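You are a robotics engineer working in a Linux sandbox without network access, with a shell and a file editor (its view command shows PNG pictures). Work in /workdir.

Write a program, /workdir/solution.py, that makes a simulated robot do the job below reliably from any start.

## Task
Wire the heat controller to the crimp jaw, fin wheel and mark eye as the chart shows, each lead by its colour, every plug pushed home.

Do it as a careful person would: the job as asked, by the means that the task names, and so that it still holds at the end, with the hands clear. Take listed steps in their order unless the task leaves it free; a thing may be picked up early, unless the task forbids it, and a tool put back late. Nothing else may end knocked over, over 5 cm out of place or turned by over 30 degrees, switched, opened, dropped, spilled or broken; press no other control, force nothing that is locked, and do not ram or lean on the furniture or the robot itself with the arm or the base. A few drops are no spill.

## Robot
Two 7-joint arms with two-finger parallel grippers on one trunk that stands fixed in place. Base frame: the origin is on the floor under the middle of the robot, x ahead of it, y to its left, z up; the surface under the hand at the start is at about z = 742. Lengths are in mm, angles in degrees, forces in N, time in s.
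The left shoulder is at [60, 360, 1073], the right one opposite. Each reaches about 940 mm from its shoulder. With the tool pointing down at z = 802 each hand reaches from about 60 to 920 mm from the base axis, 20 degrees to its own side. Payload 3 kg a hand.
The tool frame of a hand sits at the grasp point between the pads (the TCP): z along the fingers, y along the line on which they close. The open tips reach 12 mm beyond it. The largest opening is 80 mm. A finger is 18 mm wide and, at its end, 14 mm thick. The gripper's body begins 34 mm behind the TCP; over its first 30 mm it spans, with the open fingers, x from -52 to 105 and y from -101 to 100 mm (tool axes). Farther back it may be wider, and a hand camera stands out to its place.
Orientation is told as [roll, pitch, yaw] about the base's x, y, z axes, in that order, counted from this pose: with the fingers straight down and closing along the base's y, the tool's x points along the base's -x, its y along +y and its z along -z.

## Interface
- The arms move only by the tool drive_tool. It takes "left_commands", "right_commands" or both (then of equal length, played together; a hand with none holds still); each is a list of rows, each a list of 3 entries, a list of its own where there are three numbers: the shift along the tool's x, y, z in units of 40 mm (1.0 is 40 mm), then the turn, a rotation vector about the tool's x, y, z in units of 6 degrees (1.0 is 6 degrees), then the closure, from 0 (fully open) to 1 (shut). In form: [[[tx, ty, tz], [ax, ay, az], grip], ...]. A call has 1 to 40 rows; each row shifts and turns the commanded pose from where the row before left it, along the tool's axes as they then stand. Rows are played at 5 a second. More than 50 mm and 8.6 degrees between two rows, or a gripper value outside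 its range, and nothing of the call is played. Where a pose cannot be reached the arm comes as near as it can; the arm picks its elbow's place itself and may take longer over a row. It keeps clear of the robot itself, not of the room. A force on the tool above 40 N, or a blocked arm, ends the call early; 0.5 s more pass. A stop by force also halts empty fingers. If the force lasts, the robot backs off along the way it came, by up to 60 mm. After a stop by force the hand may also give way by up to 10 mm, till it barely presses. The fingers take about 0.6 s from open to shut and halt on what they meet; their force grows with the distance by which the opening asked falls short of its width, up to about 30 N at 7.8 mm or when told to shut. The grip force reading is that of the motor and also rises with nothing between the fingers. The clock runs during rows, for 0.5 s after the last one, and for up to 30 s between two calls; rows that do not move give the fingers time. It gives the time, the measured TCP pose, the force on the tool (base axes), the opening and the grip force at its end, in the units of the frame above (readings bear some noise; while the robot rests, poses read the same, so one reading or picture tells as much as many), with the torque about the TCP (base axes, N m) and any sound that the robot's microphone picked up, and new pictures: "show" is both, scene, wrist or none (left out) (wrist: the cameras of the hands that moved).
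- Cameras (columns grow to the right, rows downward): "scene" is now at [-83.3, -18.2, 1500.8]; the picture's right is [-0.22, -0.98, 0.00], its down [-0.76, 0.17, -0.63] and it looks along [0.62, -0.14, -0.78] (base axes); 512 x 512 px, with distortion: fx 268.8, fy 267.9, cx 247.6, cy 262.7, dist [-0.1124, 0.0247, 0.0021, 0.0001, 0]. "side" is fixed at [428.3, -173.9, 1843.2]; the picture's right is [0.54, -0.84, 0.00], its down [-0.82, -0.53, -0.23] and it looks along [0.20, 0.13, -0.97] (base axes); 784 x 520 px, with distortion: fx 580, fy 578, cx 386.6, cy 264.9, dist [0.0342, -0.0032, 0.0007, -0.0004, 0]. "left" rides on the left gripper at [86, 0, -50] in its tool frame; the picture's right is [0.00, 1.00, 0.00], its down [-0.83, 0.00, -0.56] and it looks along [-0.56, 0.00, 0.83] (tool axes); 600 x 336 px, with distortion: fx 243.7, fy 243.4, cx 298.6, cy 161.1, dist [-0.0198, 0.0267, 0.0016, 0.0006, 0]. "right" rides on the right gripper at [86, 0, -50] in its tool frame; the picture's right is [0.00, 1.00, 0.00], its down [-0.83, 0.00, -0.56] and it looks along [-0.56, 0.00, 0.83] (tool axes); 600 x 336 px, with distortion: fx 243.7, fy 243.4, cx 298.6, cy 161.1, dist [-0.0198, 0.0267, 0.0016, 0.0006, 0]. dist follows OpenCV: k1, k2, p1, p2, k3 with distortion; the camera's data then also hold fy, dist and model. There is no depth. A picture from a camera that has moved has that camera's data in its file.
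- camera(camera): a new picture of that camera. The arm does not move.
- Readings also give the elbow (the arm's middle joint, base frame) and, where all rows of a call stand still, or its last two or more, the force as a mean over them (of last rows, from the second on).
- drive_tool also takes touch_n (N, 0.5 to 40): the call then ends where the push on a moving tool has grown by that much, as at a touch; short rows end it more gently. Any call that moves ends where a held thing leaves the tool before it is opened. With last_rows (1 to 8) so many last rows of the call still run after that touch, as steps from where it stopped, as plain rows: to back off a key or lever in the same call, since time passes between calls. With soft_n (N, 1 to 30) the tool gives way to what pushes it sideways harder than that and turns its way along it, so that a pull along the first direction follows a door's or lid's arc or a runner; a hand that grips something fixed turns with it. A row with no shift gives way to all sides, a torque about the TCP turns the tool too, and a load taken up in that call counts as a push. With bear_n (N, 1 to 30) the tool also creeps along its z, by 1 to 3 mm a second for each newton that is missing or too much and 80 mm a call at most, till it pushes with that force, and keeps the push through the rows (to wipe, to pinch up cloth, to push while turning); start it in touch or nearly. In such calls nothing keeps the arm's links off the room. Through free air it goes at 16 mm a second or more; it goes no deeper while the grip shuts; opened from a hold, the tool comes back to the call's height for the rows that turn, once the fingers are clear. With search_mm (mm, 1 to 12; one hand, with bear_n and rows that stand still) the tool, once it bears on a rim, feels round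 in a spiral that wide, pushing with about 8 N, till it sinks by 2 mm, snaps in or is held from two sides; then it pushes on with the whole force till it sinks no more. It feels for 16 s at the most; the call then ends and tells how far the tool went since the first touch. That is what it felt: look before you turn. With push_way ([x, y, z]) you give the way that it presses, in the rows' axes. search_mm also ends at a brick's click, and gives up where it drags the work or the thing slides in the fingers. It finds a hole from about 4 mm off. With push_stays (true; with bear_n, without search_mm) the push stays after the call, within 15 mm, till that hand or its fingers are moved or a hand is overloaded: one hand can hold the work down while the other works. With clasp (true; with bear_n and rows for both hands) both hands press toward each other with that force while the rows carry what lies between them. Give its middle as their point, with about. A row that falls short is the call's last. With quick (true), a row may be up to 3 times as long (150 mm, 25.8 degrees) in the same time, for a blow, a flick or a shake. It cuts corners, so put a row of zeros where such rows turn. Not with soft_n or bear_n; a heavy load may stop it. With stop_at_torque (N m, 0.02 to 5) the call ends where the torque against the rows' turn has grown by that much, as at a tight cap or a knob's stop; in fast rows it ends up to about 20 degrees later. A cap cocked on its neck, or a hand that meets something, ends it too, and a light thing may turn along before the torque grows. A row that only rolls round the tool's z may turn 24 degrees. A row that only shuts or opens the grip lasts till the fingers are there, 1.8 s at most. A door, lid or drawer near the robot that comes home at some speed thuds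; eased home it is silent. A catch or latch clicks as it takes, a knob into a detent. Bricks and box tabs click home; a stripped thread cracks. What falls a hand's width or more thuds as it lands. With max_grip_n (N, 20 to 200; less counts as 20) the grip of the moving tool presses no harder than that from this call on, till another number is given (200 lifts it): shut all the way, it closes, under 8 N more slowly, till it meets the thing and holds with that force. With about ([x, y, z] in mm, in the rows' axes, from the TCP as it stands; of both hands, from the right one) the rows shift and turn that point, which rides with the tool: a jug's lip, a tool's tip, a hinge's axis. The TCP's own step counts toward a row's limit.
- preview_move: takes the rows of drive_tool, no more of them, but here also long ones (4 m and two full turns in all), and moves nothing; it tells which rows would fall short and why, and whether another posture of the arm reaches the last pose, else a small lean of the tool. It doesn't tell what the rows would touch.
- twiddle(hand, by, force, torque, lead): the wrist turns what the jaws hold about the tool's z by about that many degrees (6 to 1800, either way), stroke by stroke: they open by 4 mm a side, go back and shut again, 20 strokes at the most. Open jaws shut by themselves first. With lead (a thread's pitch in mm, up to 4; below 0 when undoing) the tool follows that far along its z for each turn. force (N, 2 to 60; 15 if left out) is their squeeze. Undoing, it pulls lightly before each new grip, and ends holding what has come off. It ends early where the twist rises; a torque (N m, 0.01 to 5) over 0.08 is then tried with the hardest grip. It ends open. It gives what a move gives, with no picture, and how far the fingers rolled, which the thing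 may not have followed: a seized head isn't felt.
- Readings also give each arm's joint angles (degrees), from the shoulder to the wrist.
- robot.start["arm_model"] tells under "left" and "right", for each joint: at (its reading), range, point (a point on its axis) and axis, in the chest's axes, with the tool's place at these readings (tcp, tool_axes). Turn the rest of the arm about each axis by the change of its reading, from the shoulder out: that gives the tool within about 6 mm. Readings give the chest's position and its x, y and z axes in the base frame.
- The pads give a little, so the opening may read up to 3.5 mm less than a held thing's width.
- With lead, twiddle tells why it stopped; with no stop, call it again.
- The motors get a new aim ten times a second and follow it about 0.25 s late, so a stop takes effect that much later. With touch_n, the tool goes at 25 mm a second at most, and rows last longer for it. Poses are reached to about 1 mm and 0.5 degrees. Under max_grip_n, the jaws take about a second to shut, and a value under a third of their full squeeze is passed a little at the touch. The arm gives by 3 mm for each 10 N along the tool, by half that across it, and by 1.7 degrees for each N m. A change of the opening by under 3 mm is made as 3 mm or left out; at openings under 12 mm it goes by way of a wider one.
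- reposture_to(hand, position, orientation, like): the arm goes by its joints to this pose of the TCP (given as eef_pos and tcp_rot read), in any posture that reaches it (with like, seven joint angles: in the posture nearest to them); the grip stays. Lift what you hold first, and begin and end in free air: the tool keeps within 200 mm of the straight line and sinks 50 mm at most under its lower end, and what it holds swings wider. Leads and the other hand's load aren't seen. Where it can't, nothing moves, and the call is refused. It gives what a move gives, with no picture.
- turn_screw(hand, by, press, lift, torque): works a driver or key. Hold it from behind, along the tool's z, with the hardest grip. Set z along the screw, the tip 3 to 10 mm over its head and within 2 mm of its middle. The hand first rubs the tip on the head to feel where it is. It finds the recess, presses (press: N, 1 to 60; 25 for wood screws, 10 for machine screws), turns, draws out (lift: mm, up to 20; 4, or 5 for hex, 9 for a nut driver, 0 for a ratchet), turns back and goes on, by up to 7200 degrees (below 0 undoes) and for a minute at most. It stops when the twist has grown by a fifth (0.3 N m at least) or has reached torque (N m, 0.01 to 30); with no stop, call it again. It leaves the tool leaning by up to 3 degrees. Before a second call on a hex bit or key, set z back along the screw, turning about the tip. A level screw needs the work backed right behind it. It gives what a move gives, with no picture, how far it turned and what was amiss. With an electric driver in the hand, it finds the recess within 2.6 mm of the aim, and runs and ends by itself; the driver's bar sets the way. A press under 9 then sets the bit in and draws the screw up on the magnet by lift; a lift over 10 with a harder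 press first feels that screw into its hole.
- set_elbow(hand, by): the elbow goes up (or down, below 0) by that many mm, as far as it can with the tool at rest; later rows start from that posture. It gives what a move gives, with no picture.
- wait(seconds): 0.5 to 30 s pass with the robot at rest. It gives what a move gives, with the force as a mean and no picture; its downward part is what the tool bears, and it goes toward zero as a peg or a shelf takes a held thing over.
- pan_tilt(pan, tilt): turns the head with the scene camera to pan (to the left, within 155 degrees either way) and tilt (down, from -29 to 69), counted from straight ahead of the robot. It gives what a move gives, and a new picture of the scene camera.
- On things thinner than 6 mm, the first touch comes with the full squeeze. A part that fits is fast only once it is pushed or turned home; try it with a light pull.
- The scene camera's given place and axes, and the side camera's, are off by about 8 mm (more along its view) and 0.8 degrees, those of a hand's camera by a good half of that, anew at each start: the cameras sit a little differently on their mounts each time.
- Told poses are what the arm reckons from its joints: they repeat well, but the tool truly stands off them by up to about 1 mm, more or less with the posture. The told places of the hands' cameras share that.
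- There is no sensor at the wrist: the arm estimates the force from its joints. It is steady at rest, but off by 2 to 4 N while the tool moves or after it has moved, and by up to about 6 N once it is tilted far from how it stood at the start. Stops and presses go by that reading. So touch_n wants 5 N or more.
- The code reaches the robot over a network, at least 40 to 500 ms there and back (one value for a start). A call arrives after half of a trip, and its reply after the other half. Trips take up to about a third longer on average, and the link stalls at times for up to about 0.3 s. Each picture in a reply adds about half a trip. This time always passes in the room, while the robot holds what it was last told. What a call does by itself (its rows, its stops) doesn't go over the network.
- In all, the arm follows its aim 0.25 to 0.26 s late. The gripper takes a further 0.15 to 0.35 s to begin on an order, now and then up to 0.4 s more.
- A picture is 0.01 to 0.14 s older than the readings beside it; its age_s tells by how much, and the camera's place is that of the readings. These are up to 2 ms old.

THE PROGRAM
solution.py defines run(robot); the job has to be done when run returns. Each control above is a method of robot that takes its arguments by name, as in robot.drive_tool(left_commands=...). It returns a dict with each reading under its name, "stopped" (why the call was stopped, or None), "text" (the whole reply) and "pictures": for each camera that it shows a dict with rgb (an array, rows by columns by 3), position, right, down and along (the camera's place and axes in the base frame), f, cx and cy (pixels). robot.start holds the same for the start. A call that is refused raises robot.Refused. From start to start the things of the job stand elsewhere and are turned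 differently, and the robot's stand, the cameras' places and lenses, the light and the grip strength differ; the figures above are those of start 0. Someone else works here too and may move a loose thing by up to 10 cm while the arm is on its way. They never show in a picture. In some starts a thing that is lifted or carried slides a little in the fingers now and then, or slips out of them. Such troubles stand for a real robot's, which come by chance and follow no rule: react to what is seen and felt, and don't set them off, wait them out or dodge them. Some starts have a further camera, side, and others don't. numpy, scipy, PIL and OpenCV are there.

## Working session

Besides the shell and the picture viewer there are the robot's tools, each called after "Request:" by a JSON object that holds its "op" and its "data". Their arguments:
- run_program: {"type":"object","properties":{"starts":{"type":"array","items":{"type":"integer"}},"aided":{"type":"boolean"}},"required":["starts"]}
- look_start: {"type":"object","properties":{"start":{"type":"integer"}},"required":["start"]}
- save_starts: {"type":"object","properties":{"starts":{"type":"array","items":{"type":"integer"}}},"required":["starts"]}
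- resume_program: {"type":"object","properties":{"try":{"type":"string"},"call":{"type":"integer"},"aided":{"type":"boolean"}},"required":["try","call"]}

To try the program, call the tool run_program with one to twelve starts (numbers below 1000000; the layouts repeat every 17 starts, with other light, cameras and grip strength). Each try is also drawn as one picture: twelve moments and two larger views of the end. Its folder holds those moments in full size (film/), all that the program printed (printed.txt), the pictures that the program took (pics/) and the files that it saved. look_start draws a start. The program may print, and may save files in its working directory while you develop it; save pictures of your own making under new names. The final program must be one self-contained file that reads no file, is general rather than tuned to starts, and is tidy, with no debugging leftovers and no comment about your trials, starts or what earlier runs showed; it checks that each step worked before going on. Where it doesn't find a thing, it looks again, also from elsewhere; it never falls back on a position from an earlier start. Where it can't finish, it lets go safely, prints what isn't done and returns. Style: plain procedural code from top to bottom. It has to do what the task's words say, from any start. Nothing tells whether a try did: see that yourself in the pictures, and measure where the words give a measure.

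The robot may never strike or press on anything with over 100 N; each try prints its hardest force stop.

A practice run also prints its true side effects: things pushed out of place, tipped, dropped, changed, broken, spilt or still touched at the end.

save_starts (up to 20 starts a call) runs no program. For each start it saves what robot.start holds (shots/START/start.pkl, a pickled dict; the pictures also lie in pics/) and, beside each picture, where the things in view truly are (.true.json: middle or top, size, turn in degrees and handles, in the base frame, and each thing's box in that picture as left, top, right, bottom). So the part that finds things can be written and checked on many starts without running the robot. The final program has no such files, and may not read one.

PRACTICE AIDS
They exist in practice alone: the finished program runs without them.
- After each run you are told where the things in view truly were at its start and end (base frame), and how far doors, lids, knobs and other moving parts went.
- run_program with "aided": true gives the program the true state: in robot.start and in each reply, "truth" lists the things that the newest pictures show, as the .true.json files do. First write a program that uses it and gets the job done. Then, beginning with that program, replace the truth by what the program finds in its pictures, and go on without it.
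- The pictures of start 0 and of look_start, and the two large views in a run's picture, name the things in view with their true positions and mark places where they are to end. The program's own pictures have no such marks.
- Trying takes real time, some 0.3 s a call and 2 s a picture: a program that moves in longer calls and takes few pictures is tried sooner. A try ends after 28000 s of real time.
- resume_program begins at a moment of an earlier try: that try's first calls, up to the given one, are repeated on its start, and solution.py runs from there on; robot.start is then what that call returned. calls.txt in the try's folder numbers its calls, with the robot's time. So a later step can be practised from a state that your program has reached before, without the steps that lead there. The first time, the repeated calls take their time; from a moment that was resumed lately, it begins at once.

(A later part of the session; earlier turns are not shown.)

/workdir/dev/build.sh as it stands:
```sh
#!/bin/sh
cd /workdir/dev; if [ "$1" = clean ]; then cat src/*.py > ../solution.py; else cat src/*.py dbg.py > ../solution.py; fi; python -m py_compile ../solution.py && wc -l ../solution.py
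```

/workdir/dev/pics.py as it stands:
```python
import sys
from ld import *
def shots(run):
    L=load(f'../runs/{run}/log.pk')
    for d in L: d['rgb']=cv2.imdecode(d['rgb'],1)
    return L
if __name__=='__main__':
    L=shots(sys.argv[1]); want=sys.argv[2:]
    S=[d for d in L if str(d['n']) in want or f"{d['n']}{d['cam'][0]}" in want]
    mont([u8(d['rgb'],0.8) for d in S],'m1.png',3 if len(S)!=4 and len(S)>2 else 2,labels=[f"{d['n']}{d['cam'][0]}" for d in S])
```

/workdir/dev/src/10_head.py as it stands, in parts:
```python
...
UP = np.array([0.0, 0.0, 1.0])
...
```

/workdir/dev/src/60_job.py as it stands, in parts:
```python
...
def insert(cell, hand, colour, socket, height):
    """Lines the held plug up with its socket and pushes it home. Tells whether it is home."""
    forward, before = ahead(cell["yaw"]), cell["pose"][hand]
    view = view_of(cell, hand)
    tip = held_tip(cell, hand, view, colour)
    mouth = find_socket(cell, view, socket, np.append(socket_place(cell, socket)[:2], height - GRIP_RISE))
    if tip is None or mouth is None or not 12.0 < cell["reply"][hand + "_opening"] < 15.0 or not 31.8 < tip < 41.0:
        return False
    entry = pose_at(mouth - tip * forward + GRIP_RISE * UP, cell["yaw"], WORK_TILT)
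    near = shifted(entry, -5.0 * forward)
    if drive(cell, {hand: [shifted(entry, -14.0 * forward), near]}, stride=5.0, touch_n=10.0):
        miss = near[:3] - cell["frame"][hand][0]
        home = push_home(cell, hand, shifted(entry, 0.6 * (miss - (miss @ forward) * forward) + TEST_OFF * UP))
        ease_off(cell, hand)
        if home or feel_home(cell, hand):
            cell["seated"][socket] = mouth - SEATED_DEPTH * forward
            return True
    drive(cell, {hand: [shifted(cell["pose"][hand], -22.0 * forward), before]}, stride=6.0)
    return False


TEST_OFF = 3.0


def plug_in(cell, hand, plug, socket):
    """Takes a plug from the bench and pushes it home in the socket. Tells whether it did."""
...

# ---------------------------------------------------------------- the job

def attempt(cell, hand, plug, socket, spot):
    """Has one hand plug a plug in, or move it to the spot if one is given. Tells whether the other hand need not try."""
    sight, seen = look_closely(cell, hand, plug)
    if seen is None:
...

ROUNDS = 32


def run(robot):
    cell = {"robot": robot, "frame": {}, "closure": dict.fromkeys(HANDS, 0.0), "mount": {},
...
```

```bash
cd /workdir/dev && cat src/38_move.py src/40_grip.py
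```

```text
# ---------------------------------------------------------------- moving

FULL_OPENING = 80.0
WORK_TILT = 45.0
ELBOW_HEIGHT = 1160.0
WORK_POSTURES = ([-70.0, 35.0, 80.0, 130.0, -95.0, 35.0, -100.0], [-30.0, 25.0, 55.0, 125.0, -70.0, 45.0, -110.0])


def box_points(low, high):
    spans = [np.linspace(a, b, int((b - a) / 14.0) + 2) for a, b in zip(low, high)]
    points = np.stack(np.meshgrid(*spans), axis=-1).reshape(-1, 3)
    return points[((points == low) | (points == high)).any(axis=1)]


# The hand's outside in the tool's axes: fingers, body, the plug on its back, camera and wrist.
HAND_POINTS = np.concatenate([
    box_points((-9, -26, -6), (9, 26, 11.5)), box_points((-9, -40, -36), (9, 40, -20)),
    box_points((-20, -100, -115), (20, 100, -36)), box_points((-52, -15, -85), (-28, 15, -50)),
    [(x, y, z) for x, z in ((50, -75), (75.5, -66), (85, -59), (94.5, -52), (103.5, -62), (112.5, -73), (94.5, -88))
     for y in (-16, 0, 16)],
    box_points((-45, -45, -200), (45, 45, -115))])


def fingertip_drop(tilt):
    """How far the fingers' lowest edge lies under the TCP."""
    return 11.5 * np.cos(np.radians(tilt)) + 9.0 * abs(np.sin(np.radians(tilt)))


def clearance(cell, poses):
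    """The least room between the hand and the devices, the seated plugs or what stands behind them."""
    behind = np.array([[-900.0, -400.0, 0.0], [900.0, -100.0, 500.0]])
    boxes = np.array([*device_boxes(cell), behind, *(seated_box(cell, socket) for socket in cell["seated"])])
    least = np.inf
    for pose in [poses[0]] + poses_along(poses[0], poses[1:], 20.0, 10.0):
        place, axes = frame_of(pose)
        points = row_measures(cell, place + HAND_POINTS @ axes.T)[:, None]
        least = min(least, np.maximum(boxes[:, 0] - points, points - boxes[:, 1]).max(axis=2).min())
    return least


def note_reply(cell, reply):
    cell["reply"] = reply
    for hand in HANDS:
        cell["frame"][hand] = told_frame(reply, hand)


def rows_through(cell, hand, goals, stride=35.0, swing=7.0):
    """The rows that take a hand from its commanded pose through the goals, and the pose after each."""
    place, axes = cell["aim"][hand]
    rows, after = [], []
    for pose in poses_along(cell["pose"][hand], goals, stride, swing):
        goal, goal_axes = frame_of(pose)
        twist = Rotation.from_matrix(axes.T @ goal_axes).as_rotvec(degrees=True)
        count = int(np.linalg.norm(twist) / (swing + 1.5)) + 1
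        for share in np.arange(count, 0, -1):
            shift = (goal - place) / share
            rows.append([(axes.T @ shift / 40.0).tolist(), (twist / count / 6.0).tolist(), cell["closure"][hand]])
            place, axes = place + shift, axes @ Rotation.from_rotvec(twist / count, degrees=True).as_matrix()
            after.append(pose)
    return rows, after


def drive(cell, ways, opening=None, stride=35.0, look=False, pressing=False, **options):
    """Leads each hand through its goals. Tells whether they all got there."""
    plans = {}
    for hand, goals in ways.items():
        if opening is not None:
            cell["closure"][hand] = 1.0 - opening / FULL_OPENING
        plans[hand] = rows_through(cell, hand, goals, stride)
    count = max(len(rows) for rows, _ in plans.values()) + 2 * look
    for hand, (rows, after) in plans.items():
        after += [after[-1]] * (count - len(rows))
        rows += [[[0, 0, 0], [0, 0, 0], cell["closure"][hand]]] * (count - len(rows))
    for first in range(0, count, 40):
        last = min(first + 40, count)
        if look and last == count:
            options["show"] = "wrist"
        reply = cell["robot"].drive_tool(**{hand + "_commands": rows[first:last] for hand, (rows, _) in plans.items()},
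                                         **options)
        note_reply(cell, reply)
        arrived = not reply["stopped"]
        for hand, (_, after) in plans.items():
            place, axes = cell["frame"][hand]
            goal, goal_axes = frame_of(after[last - 1])
            miss = max(np.linalg.norm(goal - place), 1.3 * angle_between(goal_axes, axes))
            if reply["stopped"] or (miss > 1.6 and not pressing):
                nearest = min(after[first:last], key=lambda pose: np.linalg.norm(pose[:3] - place)
                              + angle_between(frame_of(pose)[1], axes))
                cell["aim"][hand], cell["pose"][hand] = (place, axes), pose_of((place, axes), nearest[3])
                arrived = arrived and miss < 4.0
            else:
                cell["aim"][hand], cell["pose"][hand] = (goal, goal_axes), after[last - 1]
        if not arrived:
            return False
    return True


def set_opening(cell, hand, opening):
    """Works the fingers with the hand at rest, and gives the opening that they came to."""
    cell["closure"][hand] = 1.0 - opening / FULL_OPENING
    reached = np.inf
    for _ in range(3):
        note_reply(cell, cell["robot"].drive_tool(**{hand + "_commands": [[[0, 0, 0], [0, 0, 0], cell["closure"][hand]]]}))
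        before, reached = reached, cell["reply"][hand + "_opening"]
        if abs(reached - opening) < 2.0 or abs(reached - before) < 0.3:
            break
    return reached


def in_reach(cell, hand, goals):
    rows, _ = rows_through(cell, hand, goals, stride=150.0, swing=25.0)
    try:
        return "every row is in reach" in cell["robot"].preview_move(**{hand + "_commands": rows[:40]})["text"]
    except cell["robot"].Refused:
        return False


def take_posture(cell, hand, pose):
    """Brings an arm by its joints into the posture with the elbow out, in which it can work low and leaning."""
    place, axes = frame_of(pose)
    angles = Rotation.from_matrix(axes @ TOOL_DOWN).as_euler("xyz", degrees=True)
    for joints in WORK_POSTURES:
        try:
            note_reply(cell, cell["robot"].reposture_to(hand=hand, position=place.tolist(), orientation=angles.tolist(),
                                                        like=joints))
        except cell["robot"].Refused:
            continue
        cell["aim"][hand] = cell["frame"][hand]
        cell["pose"][hand] = pose_of(cell["frame"][hand], pose[3])
        return np.linalg.norm(cell["frame"][hand][0] - place) < 5.0
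    return False


def lower_elbow(cell, hand):
    """Brings an elbow that has crept up back down, the tool at rest. Tells whether it stands outward, as it should."""
    shoulder, elbow = SHOULDERS[HANDS.index(hand)], np.array(cell["reply"][hand + "_elbow"])
    outward = -SIDE[hand] * (elbow - shoulder) @ rightward(bearing(cell["frame"][hand][0] - shoulder))
    if outward > 40.0 and elbow[2] > ELBOW_HEIGHT + 35.0:
        try:
            note_reply(cell, cell["robot"].set_elbow(hand=hand, by=float(ELBOW_HEIGHT - elbow[2])))
        except cell["robot"].Refused:
            return False
    return outward > 40.0


def view_of(cell, hand):
    """The picture that came with the last reply, or else a new one."""
    picture = (cell["reply"].get("pictures") or {}).get(hand) or cell["robot"].camera(camera=hand)["pictures"][hand]
    return make_view(picture, cell["mount"][hand])


# ---------------------------------------------------------------- choosing a grip

GRIP_BACK = 6.5
GRIP_RISE = 9.0
PLUG_OPENING = 21.0
CABLE_OPENING = 15.0
CARRY_RISE = 85.0
LOOK_GAP = 40.0


def note_failure(cell, colour, place, kind, weight=1.0):
    cell["failures"].append({"colour": colour, "place": place, "kind": kind, "weight": weight})


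def failures_at(cell, colour, place, kind):
    return sum(failure["weight"] for failure in cell["failures"]
               if (failure["colour"], failure["kind"]) == (colour, kind) and np.linalg.norm(failure["place"][:2] - place[:2]) < 14.0)


def things_in_the_way(sight, plug):
    """The places that cables cover, and those that other plugs cover."""
    cables = np.concatenate(list(sight["covered"].values()))
    along, across = along_and_across(cables, plug["place"], plug["yaw"])
    cables = cables[(along < -30.0) | (along > 12.0) | (np.abs(across) > 10.5)]
    along, across = (values.reshape(-1, 1) for values in np.meshgrid(np.arange(-22.0, 27.0, GRID_STEP),
                                                                     np.arange(-6.0, 6.1, GRID_STEP)))
    plugs = [other["place"] + along * ahead(other["yaw"]) + across * rightward(other["yaw"])
             for other in sight["plugs"] if other is not plug and other["score"] > PLUG_SURE]
    return cables, np.concatenate(plugs + [np.zeros((0, 3))])


def crowding(things, pose, opening, spared=0.0):
    """The area of cables and plugs that the hand would come down on, or catch besides what it is to grip."""
    lean = abs(pose[4]) / WORK_TILT
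    along, across = along_and_across(things[0], pose[:3], pose[3])
    under = (np.abs(along - 2.0 * lean) < 11.0 - 4.5 * lean) & (np.abs(across) < opening / 2 + 14.5) & (np.abs(across) >= spared)
    along, across = along_and_across(things[1], pose[:3], pose[3])
    beside = (np.abs(along - 2.0 * lean) < 11.0 + 2.0 * lean) & (np.abs(across) < opening / 2 + 14.5)
    behind = (lean > 0.9) & (np.abs(along + 72.0) < 6.0) & (np.abs(across) < 15.0)
    return (under.sum() + 2 * beside.sum() + behind.sum()) * GRID_STEP ** 2


def grip_pose(cell, plug):
    place = plug["place"] - GRIP_BACK * ahead(plug["yaw"]) + GRIP_RISE * UP
    return pose_at(place, cell["yaw"] + wrap(plug["yaw"] - cell["yaw"]), WORK_TILT)


def socket_pose(cell, socket, gap):
    """The hand's pose with the held plug's tip this far before the socket."""
    place = socket_place(cell, socket) - (gap + PLUG_TIP + GRIP_BACK) * ahead(cell["yaw"])
    return pose_at((*place[:2], cell["bench"] + SOCKET_HEIGHT + GRIP_RISE), cell["yaw"], WORK_TILT)


def carry_way(cell, grip, socket):
    """The poses from a grip to the place before the socket, or None if the hand has no room for them."""
    goal = socket_pose(cell, socket, LOOK_GAP)
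    for back in (0.0, 35.0, 70.0):
        lifted = shifted(grip, CARRY_RISE * UP)
        way = [lifted, shifted(lifted, -back * ahead(cell["yaw"])), shifted(goal, (lifted[2] - goal[2]) * UP), goal]
        if clearance(cell, [grip] + way) > 4.0:
            return way
    return None


def ready_to_plug(cell, sight, plug, socket):
    """Whether a plug can be taken as it lies and brought straight to its socket."""
    grip = grip_pose(cell, plug)
    return (plug["score"] > PLUG_SURE and failures_at(cell, plug["colour"], plug["place"], "plug") < 1.0
            and abs(grip[3] - cell["yaw"]) < 85.0 and crowding(things_in_the_way(sight, plug), grip, PLUG_OPENING) < 14.0
            and carry_way(cell, grip, socket) is not None)


def shifting_ways(cell, sight, plug, spot):
    """Ways to take a plug by its body or its cable from above and lay it at the spot, the best first."""
    things = things_in_the_way(sight, plug)
    holds = [{"place": plug["place"] - distance * ahead(plug["yaw"]), "yaw": plug["yaw"], "distance": distance}
             for distance in (5.0, 10.0, 0.0, -11.0) if plug["score"] > PLUG_SURE]
    holds += [hold for hold in trace_cable(sight, plug) if hold["distance"] > 36.0]
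    along, across = along_and_across(things[0], plug["place"], plug["yaw"])
    crossed = np.sum((along > -25.0) & (along < 30.0) & (np.abs(across) < 15.0)) > 8
    ways = []
    for hold in holds:
        on_cable = hold["distance"] > 30.0
        opening = CABLE_OPENING if on_cable else PLUG_OPENING
        turned = wrap(hold["yaw"] - cell["yaw"])
        for flip in (0.0, 180.0, -180.0):
            for tilt in (20.0, 0.0, 35.0, -20.0):
                height = cell["bench"] + fingertip_drop(tilt) + (0.6 if on_cable else 1.6)
                grip = pose_at((*hold["place"][:2], height), cell["yaw"] + turned + flip, tilt)
                laid = pose_at((*(spot["place"] - hold["distance"] * ahead(spot["yaw"]))[:2], height), spot["yaw"] + flip, tilt)
                cost = ((4.0 if on_cable else 1.5) * crowding(things, grip, opening, 4.5 * on_cable)
                        + abs(hold["distance"] - 5.0) + 0.5 * abs(tilt - 15.0) + 0.2 * abs(turned + flip) + 0.2 * abs(flip)
                        + 120.0 * failures_at(cell, plug["colour"], hold["place"], "hold"))
                if abs(turned + flip) < 230.0:
                    ways.append({"cost": cost, "grip": grip, "laid": laid, "opening": opening, "hold": hold})
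    for way in sorted(ways, key=lambda way: way["cost"]):
        grip, laid, height = way["grip"], way["laid"], 55.0 + 0.4 * max(way["hold"]["distance"], 0.0)
        if clearance(cell, [grip, shifted(grip, 150.0 * UP)]) > 5.0:
            drawn = shifted(grip, 10.0 * UP - 45.0 * crossed * ahead(way["hold"]["yaw"]))
            drawn = shifted(drawn, -max(75.0 - row_measures(cell, plug["place"])[1] - 45.0 * crossed, 0.0) * ahead(cell["yaw"]))
            way["carry"] = [shifted(grip, 8.0 * UP), drawn, shifted(drawn, height * UP), shifted(laid, height * UP),
                            shifted(laid, 14.0 * UP)]
            if clearance(cell, way["carry"] + [laid]) > 4.0:
                yield way
```

```bash
cd /workdir/dev && cat src/45_plan.py src/55_look.py
```

```text
# ---------------------------------------------------------------- planning the order

# Here places are complex numbers: to the right along the row of devices, and toward them.
# A lead lies like two stiff legs that meet in a bend. Its state has a bit for each seated end,
# and a move, given as (state, end), seats one more.
LEG = 228.0
BEND_WIDTH = 62.0
MOVES = ((0, 0), (0, 1), (1, 1), (2, 0))
STATES = np.arange(4 ** len(CHART))
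LEAD_STATES = STATES[:, None] >> 2 * np.arange(len(CHART)) & 3
BLOCKED_COST = 2.5
SWEPT_COST = 0.7
UNDER_COST = 0.8
SHIFT_COST = 1.4


def flat(cell, points):
    measures = row_measures(cell, points)
    return measures[..., 0] - 1j * measures[..., 1]


def unit(value):
    return value / (abs(value) + 1e-9)


def leg_points(lay):
    """Points on each leg, from the plug's tip to the middle of the bend."""
    ends, heads, bend, share = lay["ends"][:, None], lay["heads"][:, None], lay["bend"], np.linspace(0.0, 1.0, 14)
    beside = bend + BEND_WIDTH * unit(np.sum(ends - bend)) * np.array([[1j], [-1j]])
    cable = ((1 - share) ** 3 * (ends - 28.0 * heads) + 3 * share * (1 - share) ** 2 * (ends - 90.0 * heads)
             + 3 * share ** 2 * (1 - share) * beside + share ** 3 * bend)
    return np.hstack([ends + heads * np.array([26.0, 10.0 + 5j, 10.0 - 5j, -10.0 + 5j, -10.0 - 5j]), cable])


def carry_end(lay, end, goal, seated, give):
    """How a lead lies once one end is brought to a goal, and the points that it sweeps on the way."""
    ends, heads, bend, swept = lay["ends"].copy(), lay["heads"].copy(), lay["bend"], []
    for place in np.linspace(ends[end], goal, 7)[1:]:
        ends[end] = place
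        for _ in range(3):
            bend = place + LEG * unit(bend - place)
            miss = (LEG - abs(bend - ends[1 - end])) * unit(bend - ends[1 - end])
            bend, ends[1 - end] = bend + (1 - give) * miss, ends[1 - end] - give * miss
        swept.append(bend + np.outer(ends - bend, [0.0, 0.15, 0.3, 0.45]))
    if give:
        heads[1 - end] *= unit((ends[1 - end] - bend) / (lay["ends"][1 - end] - lay["bend"])) ** 0.8
    heads[end] = 1j if seated else 1j * unit((goal - bend) / 1j) ** 0.6
    return {"ends": ends, "heads": heads, "bend": bend}, np.ravel(swept[1:])


def hindrance(takes, points, softness):
    """From 0 to 1, how much the points are in the way of taking each plug, given as its place and heading."""
    local = (points - takes[0][:, None]) / takes[1][:, None]
    gaps = np.hypot(np.maximum(np.abs(local.real - 5.0) - 21.0, 0.0), np.maximum(np.abs(local.imag) - 22.0, 0.0))
    return 1.0 - ramp(gaps.min(axis=1, initial=999.0), 0.0, softness)


def foresee(cell, lead):
    """Adds to a lead what each of its moves takes, sweeps and costs, and where it lies in each state."""
    lays, sweeps = {0: lead["lay"]}, []
    for state, end in MOVES:
        give = 0.0 if (state | lead["state"]) >> 1 - end & 1 else 0.05
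        lays[state | 1 << end], swept = carry_end(lays[state], end, lead["homes"][end], True, give)
        sweeps.append(swept)
    takes = np.array([(lays[state]["ends"][end], lays[state]["heads"][end]) for state, end in MOVES]).T
    legs = [leg_points(lays[state]) for state in range(4)]
    overhangs = [np.add.outer([lead["homes"][end] + 14j for end in (0, 1) if state >> end & 1], np.arange(-90.0, 91.0, 30.0)).ravel()
                 for state in range(4)]
    points = [np.append(lead["seen"] if state == lead["state"] and len(lead["seen"]) else legs[state], overhangs[state])
              for state in range(4)]
    faces = np.concatenate([np.arange(low[0] - 15.0, high[0] + 25.0, 20.0) - 1j * (high[1] - 6.0) for low, high in device_boxes(cell)])
    own = np.array([hindrance(takes[:, [move]], np.concatenate([legs[state][1 - end, :12], overhangs[state], faces]), 20.0)[0]
                    for move, (state, end) in enumerate(MOVES)])
    for move, (state, end) in enumerate(MOVES):
        if state == lead["state"] and len(lead["seen"]):
            own[move] = lead["awkward"][end]
        elif lead["awkward"][end] and abs(takes[0, move] - lead["lay"]["ends"][end]) < 20.0:
            own[move] = max(own[move], 1.0 if state == lead["state"] else 0.5)
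    own += ramp(np.abs(np.angle(takes[1] / 1j, deg=True)), 50.0, 110.0)
    own += 0.4 * ramp(np.abs(takes[0][:, None] - flat(cell, SHOULDERS)).min(axis=1), 550.0, 470.0)
    return dict(lead, takes=takes, sweeps=sweeps, points=points, own=BLOCKED_COST * own)


def clash(lead, other):
    """What each move of a lead costs on account of another lead, in each of that one's states."""
    costs = np.stack([BLOCKED_COST * hindrance(lead["takes"], points, 8.0 if state == other["state"] else 22.0)
                      for state, points in enumerate(other["points"])], axis=1)
    swept = np.stack([SWEPT_COST * hindrance(other["takes"], points, 10.0) for points in lead["sweeps"]])
    for move, (state, _) in enumerate(MOVES):
        costs[:, state] += swept[:, move]
    if other["colour"] in lead["under"]:
        spans = np.abs(lead["takes"][0] - lead["homes"][[end for _, end in MOVES]])
        costs[:, :3] += UNDER_COST * ramp(spans, 30.0, 150.0)[:, None]
    return costs


def order_costs(leads, clashes):
    """For each end of each lead: the cost of the whole job if it is seated next and the rest in the best order."""
    steps = np.full((len(leads), 2, len(STATES)), np.inf)
    for index, lead in enumerate(leads):
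        costs = lead["own"][:, None] + sum(clashes[index, other][:, LEAD_STATES[:, other]]
                                           for other in range(len(leads)) if other != index)
        for move, (state, end) in enumerate(MOVES):
            np.copyto(steps[index, end], costs[move], where=LEAD_STATES[:, index] == state)
    after = STATES | 1 << np.arange(2 * len(leads)).reshape(-1, 2, 1)
    rest = np.zeros(len(STATES))
    for _ in range(2 * len(leads)):
        totals = steps + rest[after]
        rest = np.append(totals.min(axis=(0, 1))[:-1], 0.0)
    return totals[..., sum(lead["state"] << 2 * index for index, lead in enumerate(leads))]


def model_lead(cell, overview, colour):
    """A lead as the overview shows it: its left end goes to its left socket. An end that isn't seen counts as done."""
    sockets = sorted(CHART[colour], key=lambda socket: flat(cell, socket_place(cell, socket)).real)
    homes = np.array([flat(cell, socket_place(cell, socket)) - 1j * SEATED_DEPTH for socket in sockets])
    free = [end for end in (0, 1) if sockets[end] not in cell["seated"]]
    found = sorted((plug for plug in overview["plugs"] if plug["colour"] == colour),
                   key=lambda plug: 0.15 * failures_at(cell, colour, plug["place"], "look") - plug["score"])[:len(free)]
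    found.sort(key=lambda plug: flat(cell, plug["place"] - 60.0 * ahead(plug["yaw"])).real)
    plugs, ends, heads, awkward = dict(zip(free, found)), homes.copy(), np.array([1j, 1j]), [False, False]
    alone = {"covered": {colour: overview["covered"][colour]}, "plugs": found}
    for end, plug in plugs.items():
        ends[end], heads[end] = flat(cell, plug["place"]), 1j * np.exp(1j * np.radians(plug["yaw"] - cell["yaw"]))
        awkward[end] = not ready_to_plug(cell, alone, plug, sockets[end])
    seen = flat(cell, overview["covered"][colour][::3])
    spans = np.abs(seen[:, None] - ends)
    bends = np.append(seen[spans.max(axis=1) < LEG + 40.0], np.mean(ends - 0.7 * LEG * heads))
    seen = seen[spans.sum(axis=1) < 2 * LEG + 90.0]
    bend = bends[np.argmax(np.abs(bends[:, None] - ends).min(axis=1))]
    for end in (0, 1, 0, 1):
        bend = ends[end] + LEG * unit(bend - ends[end])
    return {"colour": colour, "sockets": sockets, "homes": homes, "plugs": plugs, "awkward": awkward, "seen": seen,
            "state": sum(1 << end for end in (0, 1) if end not in plugs), "lay": {"ends": ends, "heads": heads, "bend": bend},
            "under": [other for other in COLOURS if other != colour and lies_over(overview, other, colour)]}


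def shifts_of(cell, leads, clashes, index, end):
    """The spots that a loose plug might be moved to, each with the cost of the whole job by way of it."""
    lead, others = leads[index], [other for other in range(len(leads)) if other != index]
    here, sibling, loose = lead["lay"]["ends"][end], lead["lay"]["ends"][1 - end], 1 - end in lead["plugs"]
    hindered = sum(hindrance(lead["takes"], leads[other]["points"][leads[other]["state"]], 8.0) for other in others)
    effort = SHIFT_COST + 0.4 * cell["shifts"][lead["colour"]] + 0.5 * min(hindered[MOVES.index((lead["state"], end))], 1.0)
    for spot in np.add.outer(here.real + np.arange(-240.0, 241.0, 24.0), -1j * np.arange(75.0, 200.0, 28.0)).ravel():
        if abs(spot - sibling) > 380.0 or abs(spot.real) > 470.0 or (spot - sibling).real * (2 * end - 1) < 20.0:
            continue
        lay, swept = carry_end(lead["lay"], end, spot, False, 0.05 * loose)
        if abs(spot - here) < 35.0 and abs(np.angle(lay["heads"][end] / lead["lay"]["heads"][end], deg=True)) < 30.0:
            continue
        awkward = [flag and other != end for other, flag in enumerate(lead["awkward"])]
        trial = list(leads)
        trial[index] = foresee(cell, dict(lead, lay=lay, awkward=awkward, seen=[]))
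        changed = dict(clashes)
        cost = effort + abs(spot - here) / 400.0 + ramp(-lay["bend"].imag, 320.0, 420.0)
        for other in others:
            changed[index, other], changed[other, index] = clash(trial[index], leads[other]), clash(leads[other], trial[index])
            lying = [state == leads[other]["state"] for state, _ in MOVES]
            cost += SWEPT_COST * hindrance(leads[other]["takes"][:, lying], swept, 10.0).sum()
            cost += UNDER_COST * (leads[other]["colour"] in lead["under"] and any(lying)) * ramp(abs(spot - here), 30.0, 150.0)
            cost += 1.5 * hindrance(np.array([[spot], [lay["heads"][end]]]), leads[other]["points"][leads[other]["state"]], 25.0)[0]
        place = row_place(cell, spot.real, -spot.imag, PLUG_RADIUS)
        yield cost + order_costs(trial, changed).min(), {"place": place, "yaw": cell["yaw"] + np.angle(lay["heads"][end] / 1j, deg=True)}


def choose_move(cell, overview):
    """The plug to deal with next, its socket, and the spot to move it to first if that pays; None if none is seen."""
    leads = [foresee(cell, model_lead(cell, overview, colour)) for colour in COLOURS]
    clashes = {(index, other): clash(lead, leads[other]) for index, lead in enumerate(leads)
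               for other in range(len(leads)) if other != index}
    costs = order_costs(leads, clashes)
    ends = [(index, end, plug, lead["sockets"][end]) for index, lead in enumerate(leads) for end, plug in lead["plugs"].items()]
    sight = dict(overview, plugs=[plug for _, _, plug, _ in ends])
    moves = [(costs[index, end] - 0.05 * bool(leads[index]["state"]), plug, socket, None)
             for index, end, plug, socket in ends if ready_to_plug(cell, sight, plug, socket)]
    if min((move[0] for move in moves), default=np.inf) > SHIFT_COST + 0.2:
        moves += [(cost, plug, socket, spot) for index, end, plug, socket in ends
                  for cost, spot in shifts_of(cell, leads, clashes, index, end)]
    return min(moves, key=lambda move: move[0])[1:] if moves else None


# ---------------------------------------------------------------- looking round

def find_devices(cell):
    """Sets up the cameras and finds the four devices. Tells whether it did."""
    pictures, errors = [], {hand: [] for hand in HANDS}

    def look_from(poses):
        drive(cell, {hand: [pose] for hand, pose in zip(HANDS, poses)}, opening=FULL_OPENING, look=True)
        for hand in cell["reply"].get("pictures") or {}:
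            pictures.append((hand, cell["reply"]["pictures"][hand]))
            errors[hand].append(find_mount_error(cell["reply"], hand))
            best = sorted(errors[hand], key=lambda fit: -fit[1])[:3]
            cell["mount"][hand] = np.median([error for error, _ in best], axis=0)
        return [make_view(picture, cell["mount"][hand]) for hand, picture in pictures]

    controller = None
    for x, z, pairs in ((480.0, 1000.0, ((40.0, -400.0), (300.0, -130.0))), (430.0, 960.0, ((170.0, -260.0), (420.0, 0.0)))):
        for pair in pairs:
            views = look_from([pose_at((x, y, z), 180.0, -20.0) for y in pair])
        controller = fit_device("controller", search_controller(views), views)
        if controller and controller["score"] > 0.8:
            break
    else:
        return False
    cell.update(devices={"controller": controller["place"]}, yaw=controller["yaw"],
                bench=controller["place"][2] - SOCKET_HEIGHT)

    for out, up, pairs in ((140.0, 195.0, ((-130.0, 330.0), (-300.0, 130.0))), (190.0, 165.0, ((-380.0, 420.0), (-200.0, 230.0)))):
        first = len(pictures)
        for pair in pairs:
            views = look_from([pose_at(row_place(cell, right, out, up), cell["yaw"] + 180.0, -22.0) for right in pair])
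        fits = {name: fit_device(name, controller if name == "controller" else search_beside(name, controller, views[first:]),
                                 views) for name in DEVICES}
        if all(fit and fit["score"] > 0.72 for fit in fits.values()):
            cell.update(devices={name: fit["place"] for name, fit in fits.items()},
                        yaw=float(np.median([fit["yaw"] for fit in fits.values()])),
                        bench=float(np.median([fit["place"][2] for fit in fits.values()])) - SOCKET_HEIGHT)
            cell["colours"] = {hand: learn_colours([view for view, (owner, _) in zip(views, pictures) if owner == hand],
                                                   controller) for hand in HANDS}
            return True
    return False


def rest_pose(cell, hand):
    """Where a hand waits, clear of the work and of the other hand."""
    return pose_at((560.0, 520.0 * SIDE[hand], cell["bench"] + 250.0), 35.0 * SIDE[hand], 20.0)


def survey_pose(cell, hand, number):
    """One of the two poses from which a hand looks down on its half of the bench; they vary from round to round."""
    right = {"left": (-290.0, -100.0), "right": (100.0, 300.0)}[hand][number]
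    sway = (0.0, 1.0, -1.0)[len(cell["failures"]) % 3]
    return pose_at(row_place(cell, right + 40.0 * sway, 115.0 + 30.0 * number, 215.0), cell["yaw"], 22.0)


def rise(cell, hand):
    """The poses that take a hand from where it worked to free air above the devices."""
    here = cell["pose"][hand]
    out = row_measures(cell, here[:3])[1]
    low = shifted(here, max(cell["bench"] + 95.0 - here[2], 0.0) * UP)
    high = shifted(here, max(cell["bench"] + 215.0 - here[2], 0.0) * UP - max(110.0 - out, 0.0) * ahead(cell["yaw"]))
    return [low, high]


def travel(cell, hand, goal):
    """Takes an empty hand through free air to a pose, by a change of posture where it can't get there otherwise."""
    arrived = drive(cell, {hand: rise(cell, hand) + [goal]})
    if not arrived or not lower_elbow(cell, hand):
        take_posture(cell, hand, goal)


def survey_bench(cell):
    """Looks down on the whole bench from two places with each hand. Gives the sights by hand."""
    sights = {hand: [] for hand in HANDS}
    for number in (0, 1):
        poses = {hand: [survey_pose(cell, hand, number)] for hand in HANDS}
        if not drive(cell, poses, opening=FULL_OPENING, look=True):
            for hand in HANDS:
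                travel(cell, hand, poses[hand][0])
        for hand in HANDS:
            sights[hand].append(read_bench(cell, hand))
    return sights


def hangs_on_hand(sights):
    """Whether a piece of a lead went along with the camera from one sight to the next."""
    common = sum(np.minimum(*(sight["masks"][colour] for sight in sights)) for colour in COLOURS)
    return cv2.erode((common > 0.5).astype(np.uint8), np.ones((5, 5)))[len(common) // 2:].sum() > 60


def still_seated(cell, sights, colour, socket):
    """Whether some sight shows a plug of that colour at its place in the socket."""
    home = np.append(cell["seated"][socket][:2], cell["bench"] + SOCKET_HEIGHT)
    for sight in sights:
        if project(sight["view"], home)[2]:
            plug = fit_plug(sight["view"], sight["masks"][colour], home)
            if plug["score"] > 0.8 and abs(wrap(plug["yaw"] - cell["yaw"])) < 20.0:
                return True
    return False
```

```bash
cd /workdir/dev && cat src/35_leads.py dbg.py
```

```text
# ---------------------------------------------------------------- the leads in a picture

PLUG_RADIUS = 7.0
PLUG_TIP = 28.0
SEATED_DEPTH = 18.0
GRID_STEP = 1.5

# The lowest, usual and highest hue of each lead.
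HUES = {"green": (100.0, 128.0, 160.0), "red": (-22.0, 0.5, 8.5), "yellow": (30.0, 42.5, 65.0),
        "blue": (-160.0, -133.0, -108.0), "orange": (8.5, 16.5, 30.0)}

# Zones of a plug, along and across it from its middle: (rear, front, inner, outer, radius, weight).
# The lead's colour is expected where the weight is above 0, and not where it is below.
PLUG_ZONES = ((-15.0, 6.5, 0.0, 3.0, 7.0, 0.3), (-15.0, 6.5, 4.0, 6.5, 7.0, 0.7),
              (-27.0, -17.0, 0.0, 2.6, 3.5, 0.3), (-38.0, -28.0, 0.0, 1.5, 2.2, 0.15),
              (7.5, 19.0, 0.0, 3.0, 6.5, -0.6), (7.5, 19.0, 4.0, 6.0, 6.5, -0.3),
              (-15.0, 6.5, 7.5, 11.0, 0.0, -0.4), (-27.0, -17.5, 5.5, 9.0, 0.0, -0.3))
PLUG_SURE = 0.95
PLUG_POSSIBLE = 0.55


def colour_measures(rgb, white):
    """Each pixel's hue and chroma, and from 0 to 1 how surely it is coloured."""
    red, green, blue = np.moveaxis(rgb * (white.mean() / white).astype(np.float32), -1, 0)
    a, b = red - (green + blue) / 2, (green - blue) * 0.866
    chroma = np.hypot(a, b)
    saturation = chroma / (np.maximum(np.maximum(red, green), blue) + 4.0)
    return np.degrees(np.arctan2(b, a)), chroma, ramp(saturation, 0.3, 0.5) * ramp(chroma, 6.0, 16.0)


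def learn_colours(views, controller):
    """The bare bench's colour as one camera shows it, and how far that camera shifts the warm hues."""
    grid = plane_grid(controller["place"] - SOCKET_HEIGHT * UP, rightward(controller["yaw"]), ahead(controller["yaw"]),
                      np.arange(-400.0, 480.0, 1.5), np.arange(-280.0, -15.0, 1.5))
    strips = [rectify(view, blur(view["rgb"], 0.6), grid) for view in views]
    pixels = np.concatenate([strip[inside] for strip, inside in strips])
    white = np.median(pixels, axis=0)
    hue, chroma, _ = colour_measures(pixels, white)
    hue, shifts = hue[chroma > white.mean()], np.arange(-7.0, 7.1, 0.5)
    support = sum(np.sqrt(np.exp(-((hue[:, None] - shifts - HUES[colour][1]) / 4.0) ** 2).sum(axis=0) + 10.0)
                  for colour in ("red", "orange", "yellow"))
    return white, float(shifts[np.argmax(support - 0.01 * np.abs(shifts))])


def lead_masks(view, white, shift, slack=0.0):
    """For each colour, the share of each pixel that such a lead covers."""
    hue, chroma, coloured = colour_measures(blur(view["rgb"], 0.5), white)
    masks = {}
    for colour, (low, _, high) in HUES.items():
        own = coloured * ramp(np.minimum(hue - shift - low, high - hue + shift) + slack, -2.0, 2.0)
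        peak = cv2.dilate(chroma * own, np.ones((5, 5)))
        masks[colour] = own * ramp(chroma / (peak + 1.0), 0.25, 0.65)
    return masks


def plug_pattern(spacing):
    """Points of the plug's zones, as (along, across, toward the camera), with their weights."""
    points, weights = [], []
    for rear, front, inner, outer, radius, weight in PLUG_ZONES:
        across = np.linspace(inner, outer, int((outer - inner) / spacing) + 2)
        along, across = np.meshgrid(np.linspace(rear, front, int((front - rear) / spacing) + 2),
                                    np.union1d(across, -across))
        rise = np.sqrt(np.maximum(radius ** 2 - across ** 2, 0.0))
        points.append(np.stack([along, across, rise], axis=-1).reshape(-1, 3))
        weights.append(np.full(along.size, weight / along.size))
    return np.concatenate(points), np.concatenate(weights)


def plug_likeness(view, mask, places, yaws, pattern):
    """How well a level plug at each of these places and yaws explains the mask; 1.45 at best."""
    axis = np.stack([np.cos(np.radians(yaws)), np.sin(np.radians(yaws)), np.zeros(len(yaws))], axis=1)
    side = np.cross(view["place"] - places, axis)
    side /= np.linalg.norm(side, axis=1, keepdims=True)
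    frames = np.stack([axis, side, np.cross(axis, side)], axis=1)
    return sample(view, mask, places[:, None] + pattern[0] @ frames) @ pattern[1]


def fit_plug(view, mask, guess):
    """The plug that fits the mask best within some millimetres of a place."""
    span = np.arange(-6.0, 6.1, 2.0)
    x, y, yaws = (values.ravel() for values in np.meshgrid(span, span, np.arange(-180.0, 180.0, 15.0)))
    places = guess + np.stack([x, y, np.zeros(len(x))], axis=1)
    best = np.argmax(plug_likeness(view, mask, places, yaws, plug_pattern(4.0)))
    pattern, start = plug_pattern(1.5), np.append(places[best, :2], yaws[best])
    fit = minimize(lambda v: -plug_likeness(view, mask, np.array([[v[0], v[1], guess[2]]]), v[2:], pattern)[0], start,
                   method="Nelder-Mead", options={"initial_simplex": start + np.vstack([np.zeros(3), np.diag([1.5, 1.5, 7])]),
                                                  "xatol": 0.1, "fatol": 0.002})
    return {"place": np.append(fit.x[:2], guess[2]), "yaw": wrap(fit.x[2]), "score": -fit.fun}


def find_plugs(view, mask, level, grid):
    """The plugs of one colour, doubtful ones too; level is its mask as it falls on the grid."""
    thick, found = blur(level, 4.0 / GRID_STEP), []
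    for _ in range(8):
        row, column = np.unravel_index(np.argmax(thick), thick.shape)
        if thick[row, column] < 0.62:
            break
        cv2.circle(thick, (int(column), int(row)), int(17.0 / GRID_STEP), 0.0, -1)
        found.append(fit_plug(view, mask, grid[row, column]))
    plugs = []
    for plug in sorted(found, key=lambda plug: -plug["score"]):
        whole = project(view, plug["place"] + np.outer([-30.0, 20.0], ahead(plug["yaw"])))[2].all()
        if whole and plug["score"] > PLUG_POSSIBLE and not any(overlap(plug, other) for other in plugs):
            plugs.append(plug)
    return plugs


def overlap(plug, other, margin=0.0):
    along, across = along_and_across(plug["place"], other["place"], other["yaw"])
    return -34.0 - margin < along < 20.0 + margin and abs(across) < 9.0 + margin


def blot_box(cell, view, image, box):
    """Blacks out a box, given in row measures, in a picture."""
    corners = np.array([row_place(cell, right, out, up) for right in np.linspace(*box[:, 0], 5)
                        for out in box[:, 1] for up in np.linspace(*box[:, 2], 5)])
    u, v, _ = project(view, corners[(corners - view["place"]) @ view["axes"][2] > 15.0])
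    if len(u) > 2:
        cv2.fillConvexPoly(image, cv2.convexHull(np.stack([u, v], axis=1).round().astype(np.int32)), 0.0)


def seated_box(cell, socket):
    right, out, _ = row_measures(cell, socket_place(cell, socket))
    return np.array([[right - 9.0, out, SOCKET_HEIGHT - 8.0], [right + 9.0, out + 46.0, SOCKET_HEIGHT + 8.0]])


def number_pieces(covered, least):
    """A number for each connected piece of a map; 0 for the ground and for specks of fewer cells than least."""
    _, numbers, measures, _ = cv2.connectedComponentsWithStats(covered.astype(np.uint8))
    return numbers * (measures[:, cv2.CC_STAT_AREA] >= least)[numbers]


def read_bench(cell, hand):
    """What a hand's camera shows of the leads: their masks, the places they cover, and the loose plugs."""
    view = view_of(cell, hand)
    grid = plane_grid(row_place(cell, 0.0, 0.0, PLUG_RADIUS), rightward(cell["yaw"]), -ahead(cell["yaw"]),
                      np.arange(-680.0, 700.0, GRID_STEP), np.arange(-90.0, 400.0, GRID_STEP))
    bench = np.ones_like(view["log"])
    for box in device_boxes(cell):
        blot_box(cell, view, bench, box + [[-5.0], [5.0]])
    sight = {"view": view, "grid": grid, "masks": {}, "maps": {}, "covered": {}, "plugs": []}
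    for colour, mask in lead_masks(view, *cell["colours"][hand]).items():
        sight["masks"][colour] = mask * bench
        loose = mask * bench
        for socket in cell["seated"].keys() & set(CHART[colour]):
            blot_box(cell, view, loose, seated_box(cell, socket) + [[-4.0], [4.0]])
        level, sight["inside"] = rectify(view, loose, grid)
        level *= sight["inside"]
        sight["maps"][colour] = number_pieces(level > 0.5, 8) > 0
        sight["covered"][colour] = grid[sight["maps"][colour]]
        sight["plugs"] += [dict(plug, colour=colour, view=view) for plug in find_plugs(view, loose, level, grid)]
    return sight


def merge_sights(sights):
    """Several sights as one: each place is taken from the steepest, each plug from the steepest that shows it well."""
    plugs = []
    for plug in sorted((plug for sight in sights for plug in sight["plugs"]),
                       key=lambda plug: np.linalg.norm(plug["place"] - plug["view"]["place"]) - 600.0 * plug["score"]):
        if not any(other["colour"] == plug["colour"] and other["view"] is not plug["view"] and overlap(plug, other, 6.0)
                   for other in plugs):
            plugs.append(plug)
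    grid = sights[0]["grid"]
    steepest = np.argmin([np.linalg.norm(grid - sight["view"]["place"], axis=2) + 1e4 * ~sight["inside"]
                          for sight in sights], axis=0)
    maps = {colour: np.choose(steepest, [sight["maps"][colour] for sight in sights]) for colour in COLOURS}
    return {"plugs": plugs, "maps": maps, "covered": {colour: grid[maps[colour]] for colour in COLOURS}}


def lies_over(overview, upper, lower):
    """Whether one lead lies across another, so that the picture shows that one in pieces."""
    pieces, near = number_pieces(overview["maps"][lower], 30).astype(np.float32), np.ones((9, 9))
    highest, lowest = cv2.dilate(pieces, near), cv2.erode(np.where(pieces > 0, pieces, np.float32(1e6)), near)
    return np.sum((highest > lowest) & (number_pieces(overview["maps"][upper], 120) > 0)) >= 3


def trace_cable(sight, plug):
    """Places on the cable behind a plug: each with the yaw toward the plug and its distance along the lead."""
    covered = cKDTree(sight["covered"][plug["colour"]])
    place, yaw, lost, trace = plug["place"] - 26.0 * ahead(plug["yaw"]), plug["yaw"], 0, []
    bends = np.arange(-35.0, 36.0, 5.0)
    for distance in np.arange(34.0, 170.0, 8.0):
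        ways = np.array([ahead(yaw + bend) for bend in bends])
        near, far = (covered.query_ball_point(place - reach * ways, 3.0, return_length=True) for reach in (8.0, 15.0))
        best = np.argmax(near + 0.5 * far - 0.03 * np.abs(bends))
        place, yaw = place - 8.0 * ways[best], yaw + bends[best]
        lost = 0 if near[best] >= 4 else lost + 1
        if lost > 2:
            break
        if not lost:
            trace.append({"place": place, "yaw": yaw, "distance": distance})
    return trace


import pickle, time, functools
_T = open('trace.txt', 'w'); _S = {'n': 0, 'depth': 0, 'cell': None, 'truth': None, 'short': []}
def _f(x):
    if isinstance(x, np.ndarray): return str(np.round(x, 1).tolist()) if x.size < 8 else 'arr'
    if isinstance(x, (float, np.floating)): return f'{x:.2f}'
    if isinstance(x, dict):
        if 'robot' in x: return ''
        if 'covered' in x: return 'sight(' + ' '.join(_f(p) for p in x['plugs'] if p['score'] > 0.8) + ')'
        if 'rgb' in x: return 'view'
        if 'grip' in x: return f"way(d{x['hold']['distance']:.0f} c{x['cost']:.0f} {_f(x['grip'])}->{_f(x['laid'])})"
        if 'colour' in x: return f"{x['colour'][0]}<{x['place'][0]:.0f},{x['place'][1]:.0f},{x['yaw']:.0f};{x['score']:.2f}>"
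        return '{' + ','.join(f'{k}:{_f(v)}' for k, v in x.items()) + '}'
    if isinstance(x, (list, tuple)): return '[' + ','.join(_f(v) for v in x) + ']'
    return str(x)
def _log(*a): print('  ' * _S['depth'], *a, file=_T, flush=True)
def _wrap(name, args=True, short=False):
    f = globals()[name]
    @functools.wraps(f)
    def g(*a, **k):
        _log('>', name, '' if name == 'carry' else ' '.join(_f(x) for x in a if not (isinstance(x, dict) and 'covered' in x)) if args else ''); _S['depth'] += 1; t = time.process_time()
        try: r = f(*a, **k)
        finally: _S['depth'] -= 1
        _log('<', name, _f(r), f'cpu{time.process_time()-t:.1f}')
        if short: _S['short'].append(f"{name[:2]}:{[x for x in a if isinstance(x, dict) and 'colour' in x][0]['colour'][0]}{a[1][0].upper()}{'+' if r else '-'}")
        return r
    globals()[name] = g
class _Robot:
    def __init__(s, r): s.r = r; s.start = r.start; s.Refused = r.Refused
    def __getattr__(s, name):
        def call(**k):
            _S['n'] += 1
            try: r = getattr(s.r, name)(**k)
            except s.r.Refused as e: _log('#', _S['n'], name, 'REFUSED', str(e)[:200]); raise
            if name == 'preview_move': _log('#', _S['n'], 'preview', r['text'][:260].replace('\n', '|')); return r
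            hs = [h for h in HANDS if h + '_commands' in k or k.get('hand') == h]
            extra = [l[:230] for l in r['text'].split('\n') if not l.startswith(('left_', 'right_', 'right joints', 'left joints', 'chest', 'head ', 'time_s'))]
            _log('#', _S['n'], name[:5], r.get('time_s'), *[f"{h[0]} {np.round(pose_of(told_frame(r, h), 0), 1).tolist()} F{r[h+'_contact_force']} o{r[h+'_opening']} J{np.round(r[h+'_joint angles']).astype(int).tolist()}".replace(', ', ',') for h in hs], *extra)
            for cam, p in (r.get('pictures') or {}).items():
                c = _S['cell'] or {}
                d = dict(p); d['rgb'] = cv2.imencode('.png', np.asarray(p['rgb']))[1]
                d.update(state={k: v for k, v in r.items() if k not in ('pictures', 'truth')}, cam=cam, n=_S['n'], truth=r.get('truth'), cell={k: v for k, v in c.items() if k not in ('robot', 'reply')})
                pickle.dump(d, open('log.pk', 'ab'))
            if r.get('truth') and len(hs) == 1 and _S['cell'] and _S['cell']['closure'][hs[0]] == 1.0:
                place, axes = told_frame(r, hs[0]); yaw = pose_of((place, axes), 0)[3]
                near = [t for t in r['truth'] if 'plug' in t['name'] and np.linalg.norm(t['centre'] - place) < 30]
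                for t in near: _log('  true in hand', t['name'], _f(np.array([*along_and_across(np.array(t['centre']), place, yaw), t['centre'][2] - place[2]])), 'yaw', round(wrap(t['yaw'] + 90 - yaw)), 'tilt', t.get('tilt'))
            return r
        return call
_note = note_reply
def note_reply(cell, reply):
    _S['cell'] = cell; _note(cell, reply)
for _n in ('find_devices', 'take_posture', 'choose_move', 'feel_home', 'shake_off', 'put_back', 'carry', 'look_closely', 'take', 'lower_fingers', 'held_tip', 'find_socket', 'push_home', 'insert', 'lay_down'): _wrap(_n, args=_n not in ('merge_sights',))
for _n in ('plug_in', 'shift_plug'): _wrap(_n, short=True)
_run = run
def run(robot):
    try: _run(_Robot(robot))
    finally:
        c = _S['cell']; _log(_f({k: c.get(k) for k in ('devices', 'yaw', 'bench', 'felt', 'mount', 'colours')}))
        print(len(c['seated']), 'seated;', ' '.join(_S['short']))
```

```bash
cd /workdir/dev && python - <<'E'
import re
p='src/60_job.py'; s=open(p).read()
s=s.replace(" + TEST_OFF * UP))","))").replace("TEST_OFF = 3.0\n\n\n","")
s=s.replace("ROUNDS = 32\n\n\n","")
s=s.replace("# ---------------------------------------------------------------- the job\n","# ---------------------------------------------------------------- the job\n\nROUNDS = 40\n\n")
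open(p,'w').write(s)
E
grep -n "ROUNDS\|TEST_OFF" src/*.py; ./build.sh; cat sm.py top.py
```

```text
src/60_job.py:248:ROUNDS = 40
src/60_job.py:294:    for _ in range(ROUNDS):
1478 ../solution.py
import sys,re,glob
# compact summary of anything unusual in traces
for f in sorted(glob.glob(f'/workdir/runs/{sys.argv[1]}/trace.txt')):
    print('==',f.split('/')[-2])
    for i,l in enumerate(open(f)):
        l=l.strip(); 
        m=re.match(r'# (\d+) (\w+)',l)
        if 'REFUSED' in l or 'fall short' in l or 'out of reach' in l: print(i+1,re.sub(r'\(1 is at the shoulder\)|J\[.*?\]|F\[.*?\]|another posture.*','',l)[:170])
        elif m and 'stopped' in l and 'changed by as much' not in l: print(i+1,re.sub(r'J\[.*?\]','',l)[:220])
        elif 'heard' in l and 'heard: snap' not in l: print(i+1,l[:60],l[l.index('heard'):])
        elif re.match(r'< (take None|lower_fingers False|held_tip None|find_socket None|push_home False|insert False|take_posture False|find_devices False|choose_move None|feel_home|shake_off|put_back|carry False)',l): print(i+1,l[:60])
        elif l.startswith('< take ') and not 12.5<float(l.split()[2])<14.2: print(i+1,l[:20])
        elif l.startswith('< held_tip') and not 32<float(l.split()[2])<37: print(i+1,l[:20])
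        elif l.startswith('< look_closely') and 'None]' in l: print(i+1,'look_closely None')
import sys,re
from pics import *
def topdown(ds,step=2.0,rights=(-500,480),outs=(-40,360)):
    c=ds[0]['cell']
    grid=plane_grid(row_place(c,0,0,5),rightward(c['yaw']),-ahead(c['yaw']),np.arange(*rights,step),np.arange(*outs,step))
    out=np.zeros(grid.shape,np.float32); best=np.full(grid.shape[:2],1e9)
    for d in ds:
        v=make_view(d,c['mount'][d['cam']]); im,ins=rectify(v,v['rgb'],grid)
        im=im*(90/c['colours'][d['cam']][0]); dist=np.linalg.norm(grid-v['place'],axis=2)+1e6*~ins
        m=(dist<best)&ins; out[m]=im[m]; best=np.minimum(best,dist)
    return u8(out,0.8)
def surveys(run):
    L=shots(run); by={}
    for d in L: by.setdefault(d['n'],[]).append(d)
    S=[ds for n,ds in by.items() if len(ds)==2 and ds[0]['cell'].get('colours')]
    if 'failures' not in S[0][0]['cell']: return S
    R=[]
    for ds in S:
        l=[d for d in ds if d['cam']=='left'][0]; second=row_measures(l['cell'],np.array(l['position']))[0]>-195
        if second and R and len(R[-1])==2: R[-1]=R[-1]+ds
        else: R.append(ds)
    return R
if __name__=='__main__':
    S=surveys(sys.argv[1]); idx=[int(a) for a in sys.argv[2:]] or range(min(len(S),18))
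    moves=[]; import re as _re
    L=open(f'../runs/{sys.argv[1]}/trace.txt').read().split('\n'); n=0
    for l in L:
        m=_re.match(r'\s*# (\d+)',l)
        if m: n=int(m.group(1))
        if l.startswith(' < choose_move ['): moves.append((n,l))
    def pic(ds):
        im=topdown(ds); c=ds[0]['cell']; px=lambda p:tuple(int(v) for v in (row_measures(c,np.array([p[0],p[1],0.]))[:2]+[500,40])/2)
        for n,l in moves:
            if 0<=n-ds[-1]['n']<=4:
                a=[float(v) for v in _re.search(r'<(-?\d+),(-?\d+)',l[3:]).groups()]; sp=_re.search(r'place:\[([-\d.]+), ([-\d.]+)',l)
                b=[float(v) for v in sp.groups()] if sp else socket_place(c,tuple(_re.search(r',\[([a-z ]+),(\w+)\]',l).groups()))
                cv2.arrowedLine(im,px(a),px(b),(255,0,255) if sp else (255,255,0),1,cv2.LINE_AA,tipLength=.1)
        return im
    mont([pic(S[i]) for i in idx if i<len(S)],'m1.png',3,labels=[f"{i}:#{S[i][0]['n']}" for i in idx]); print(len(S))
```

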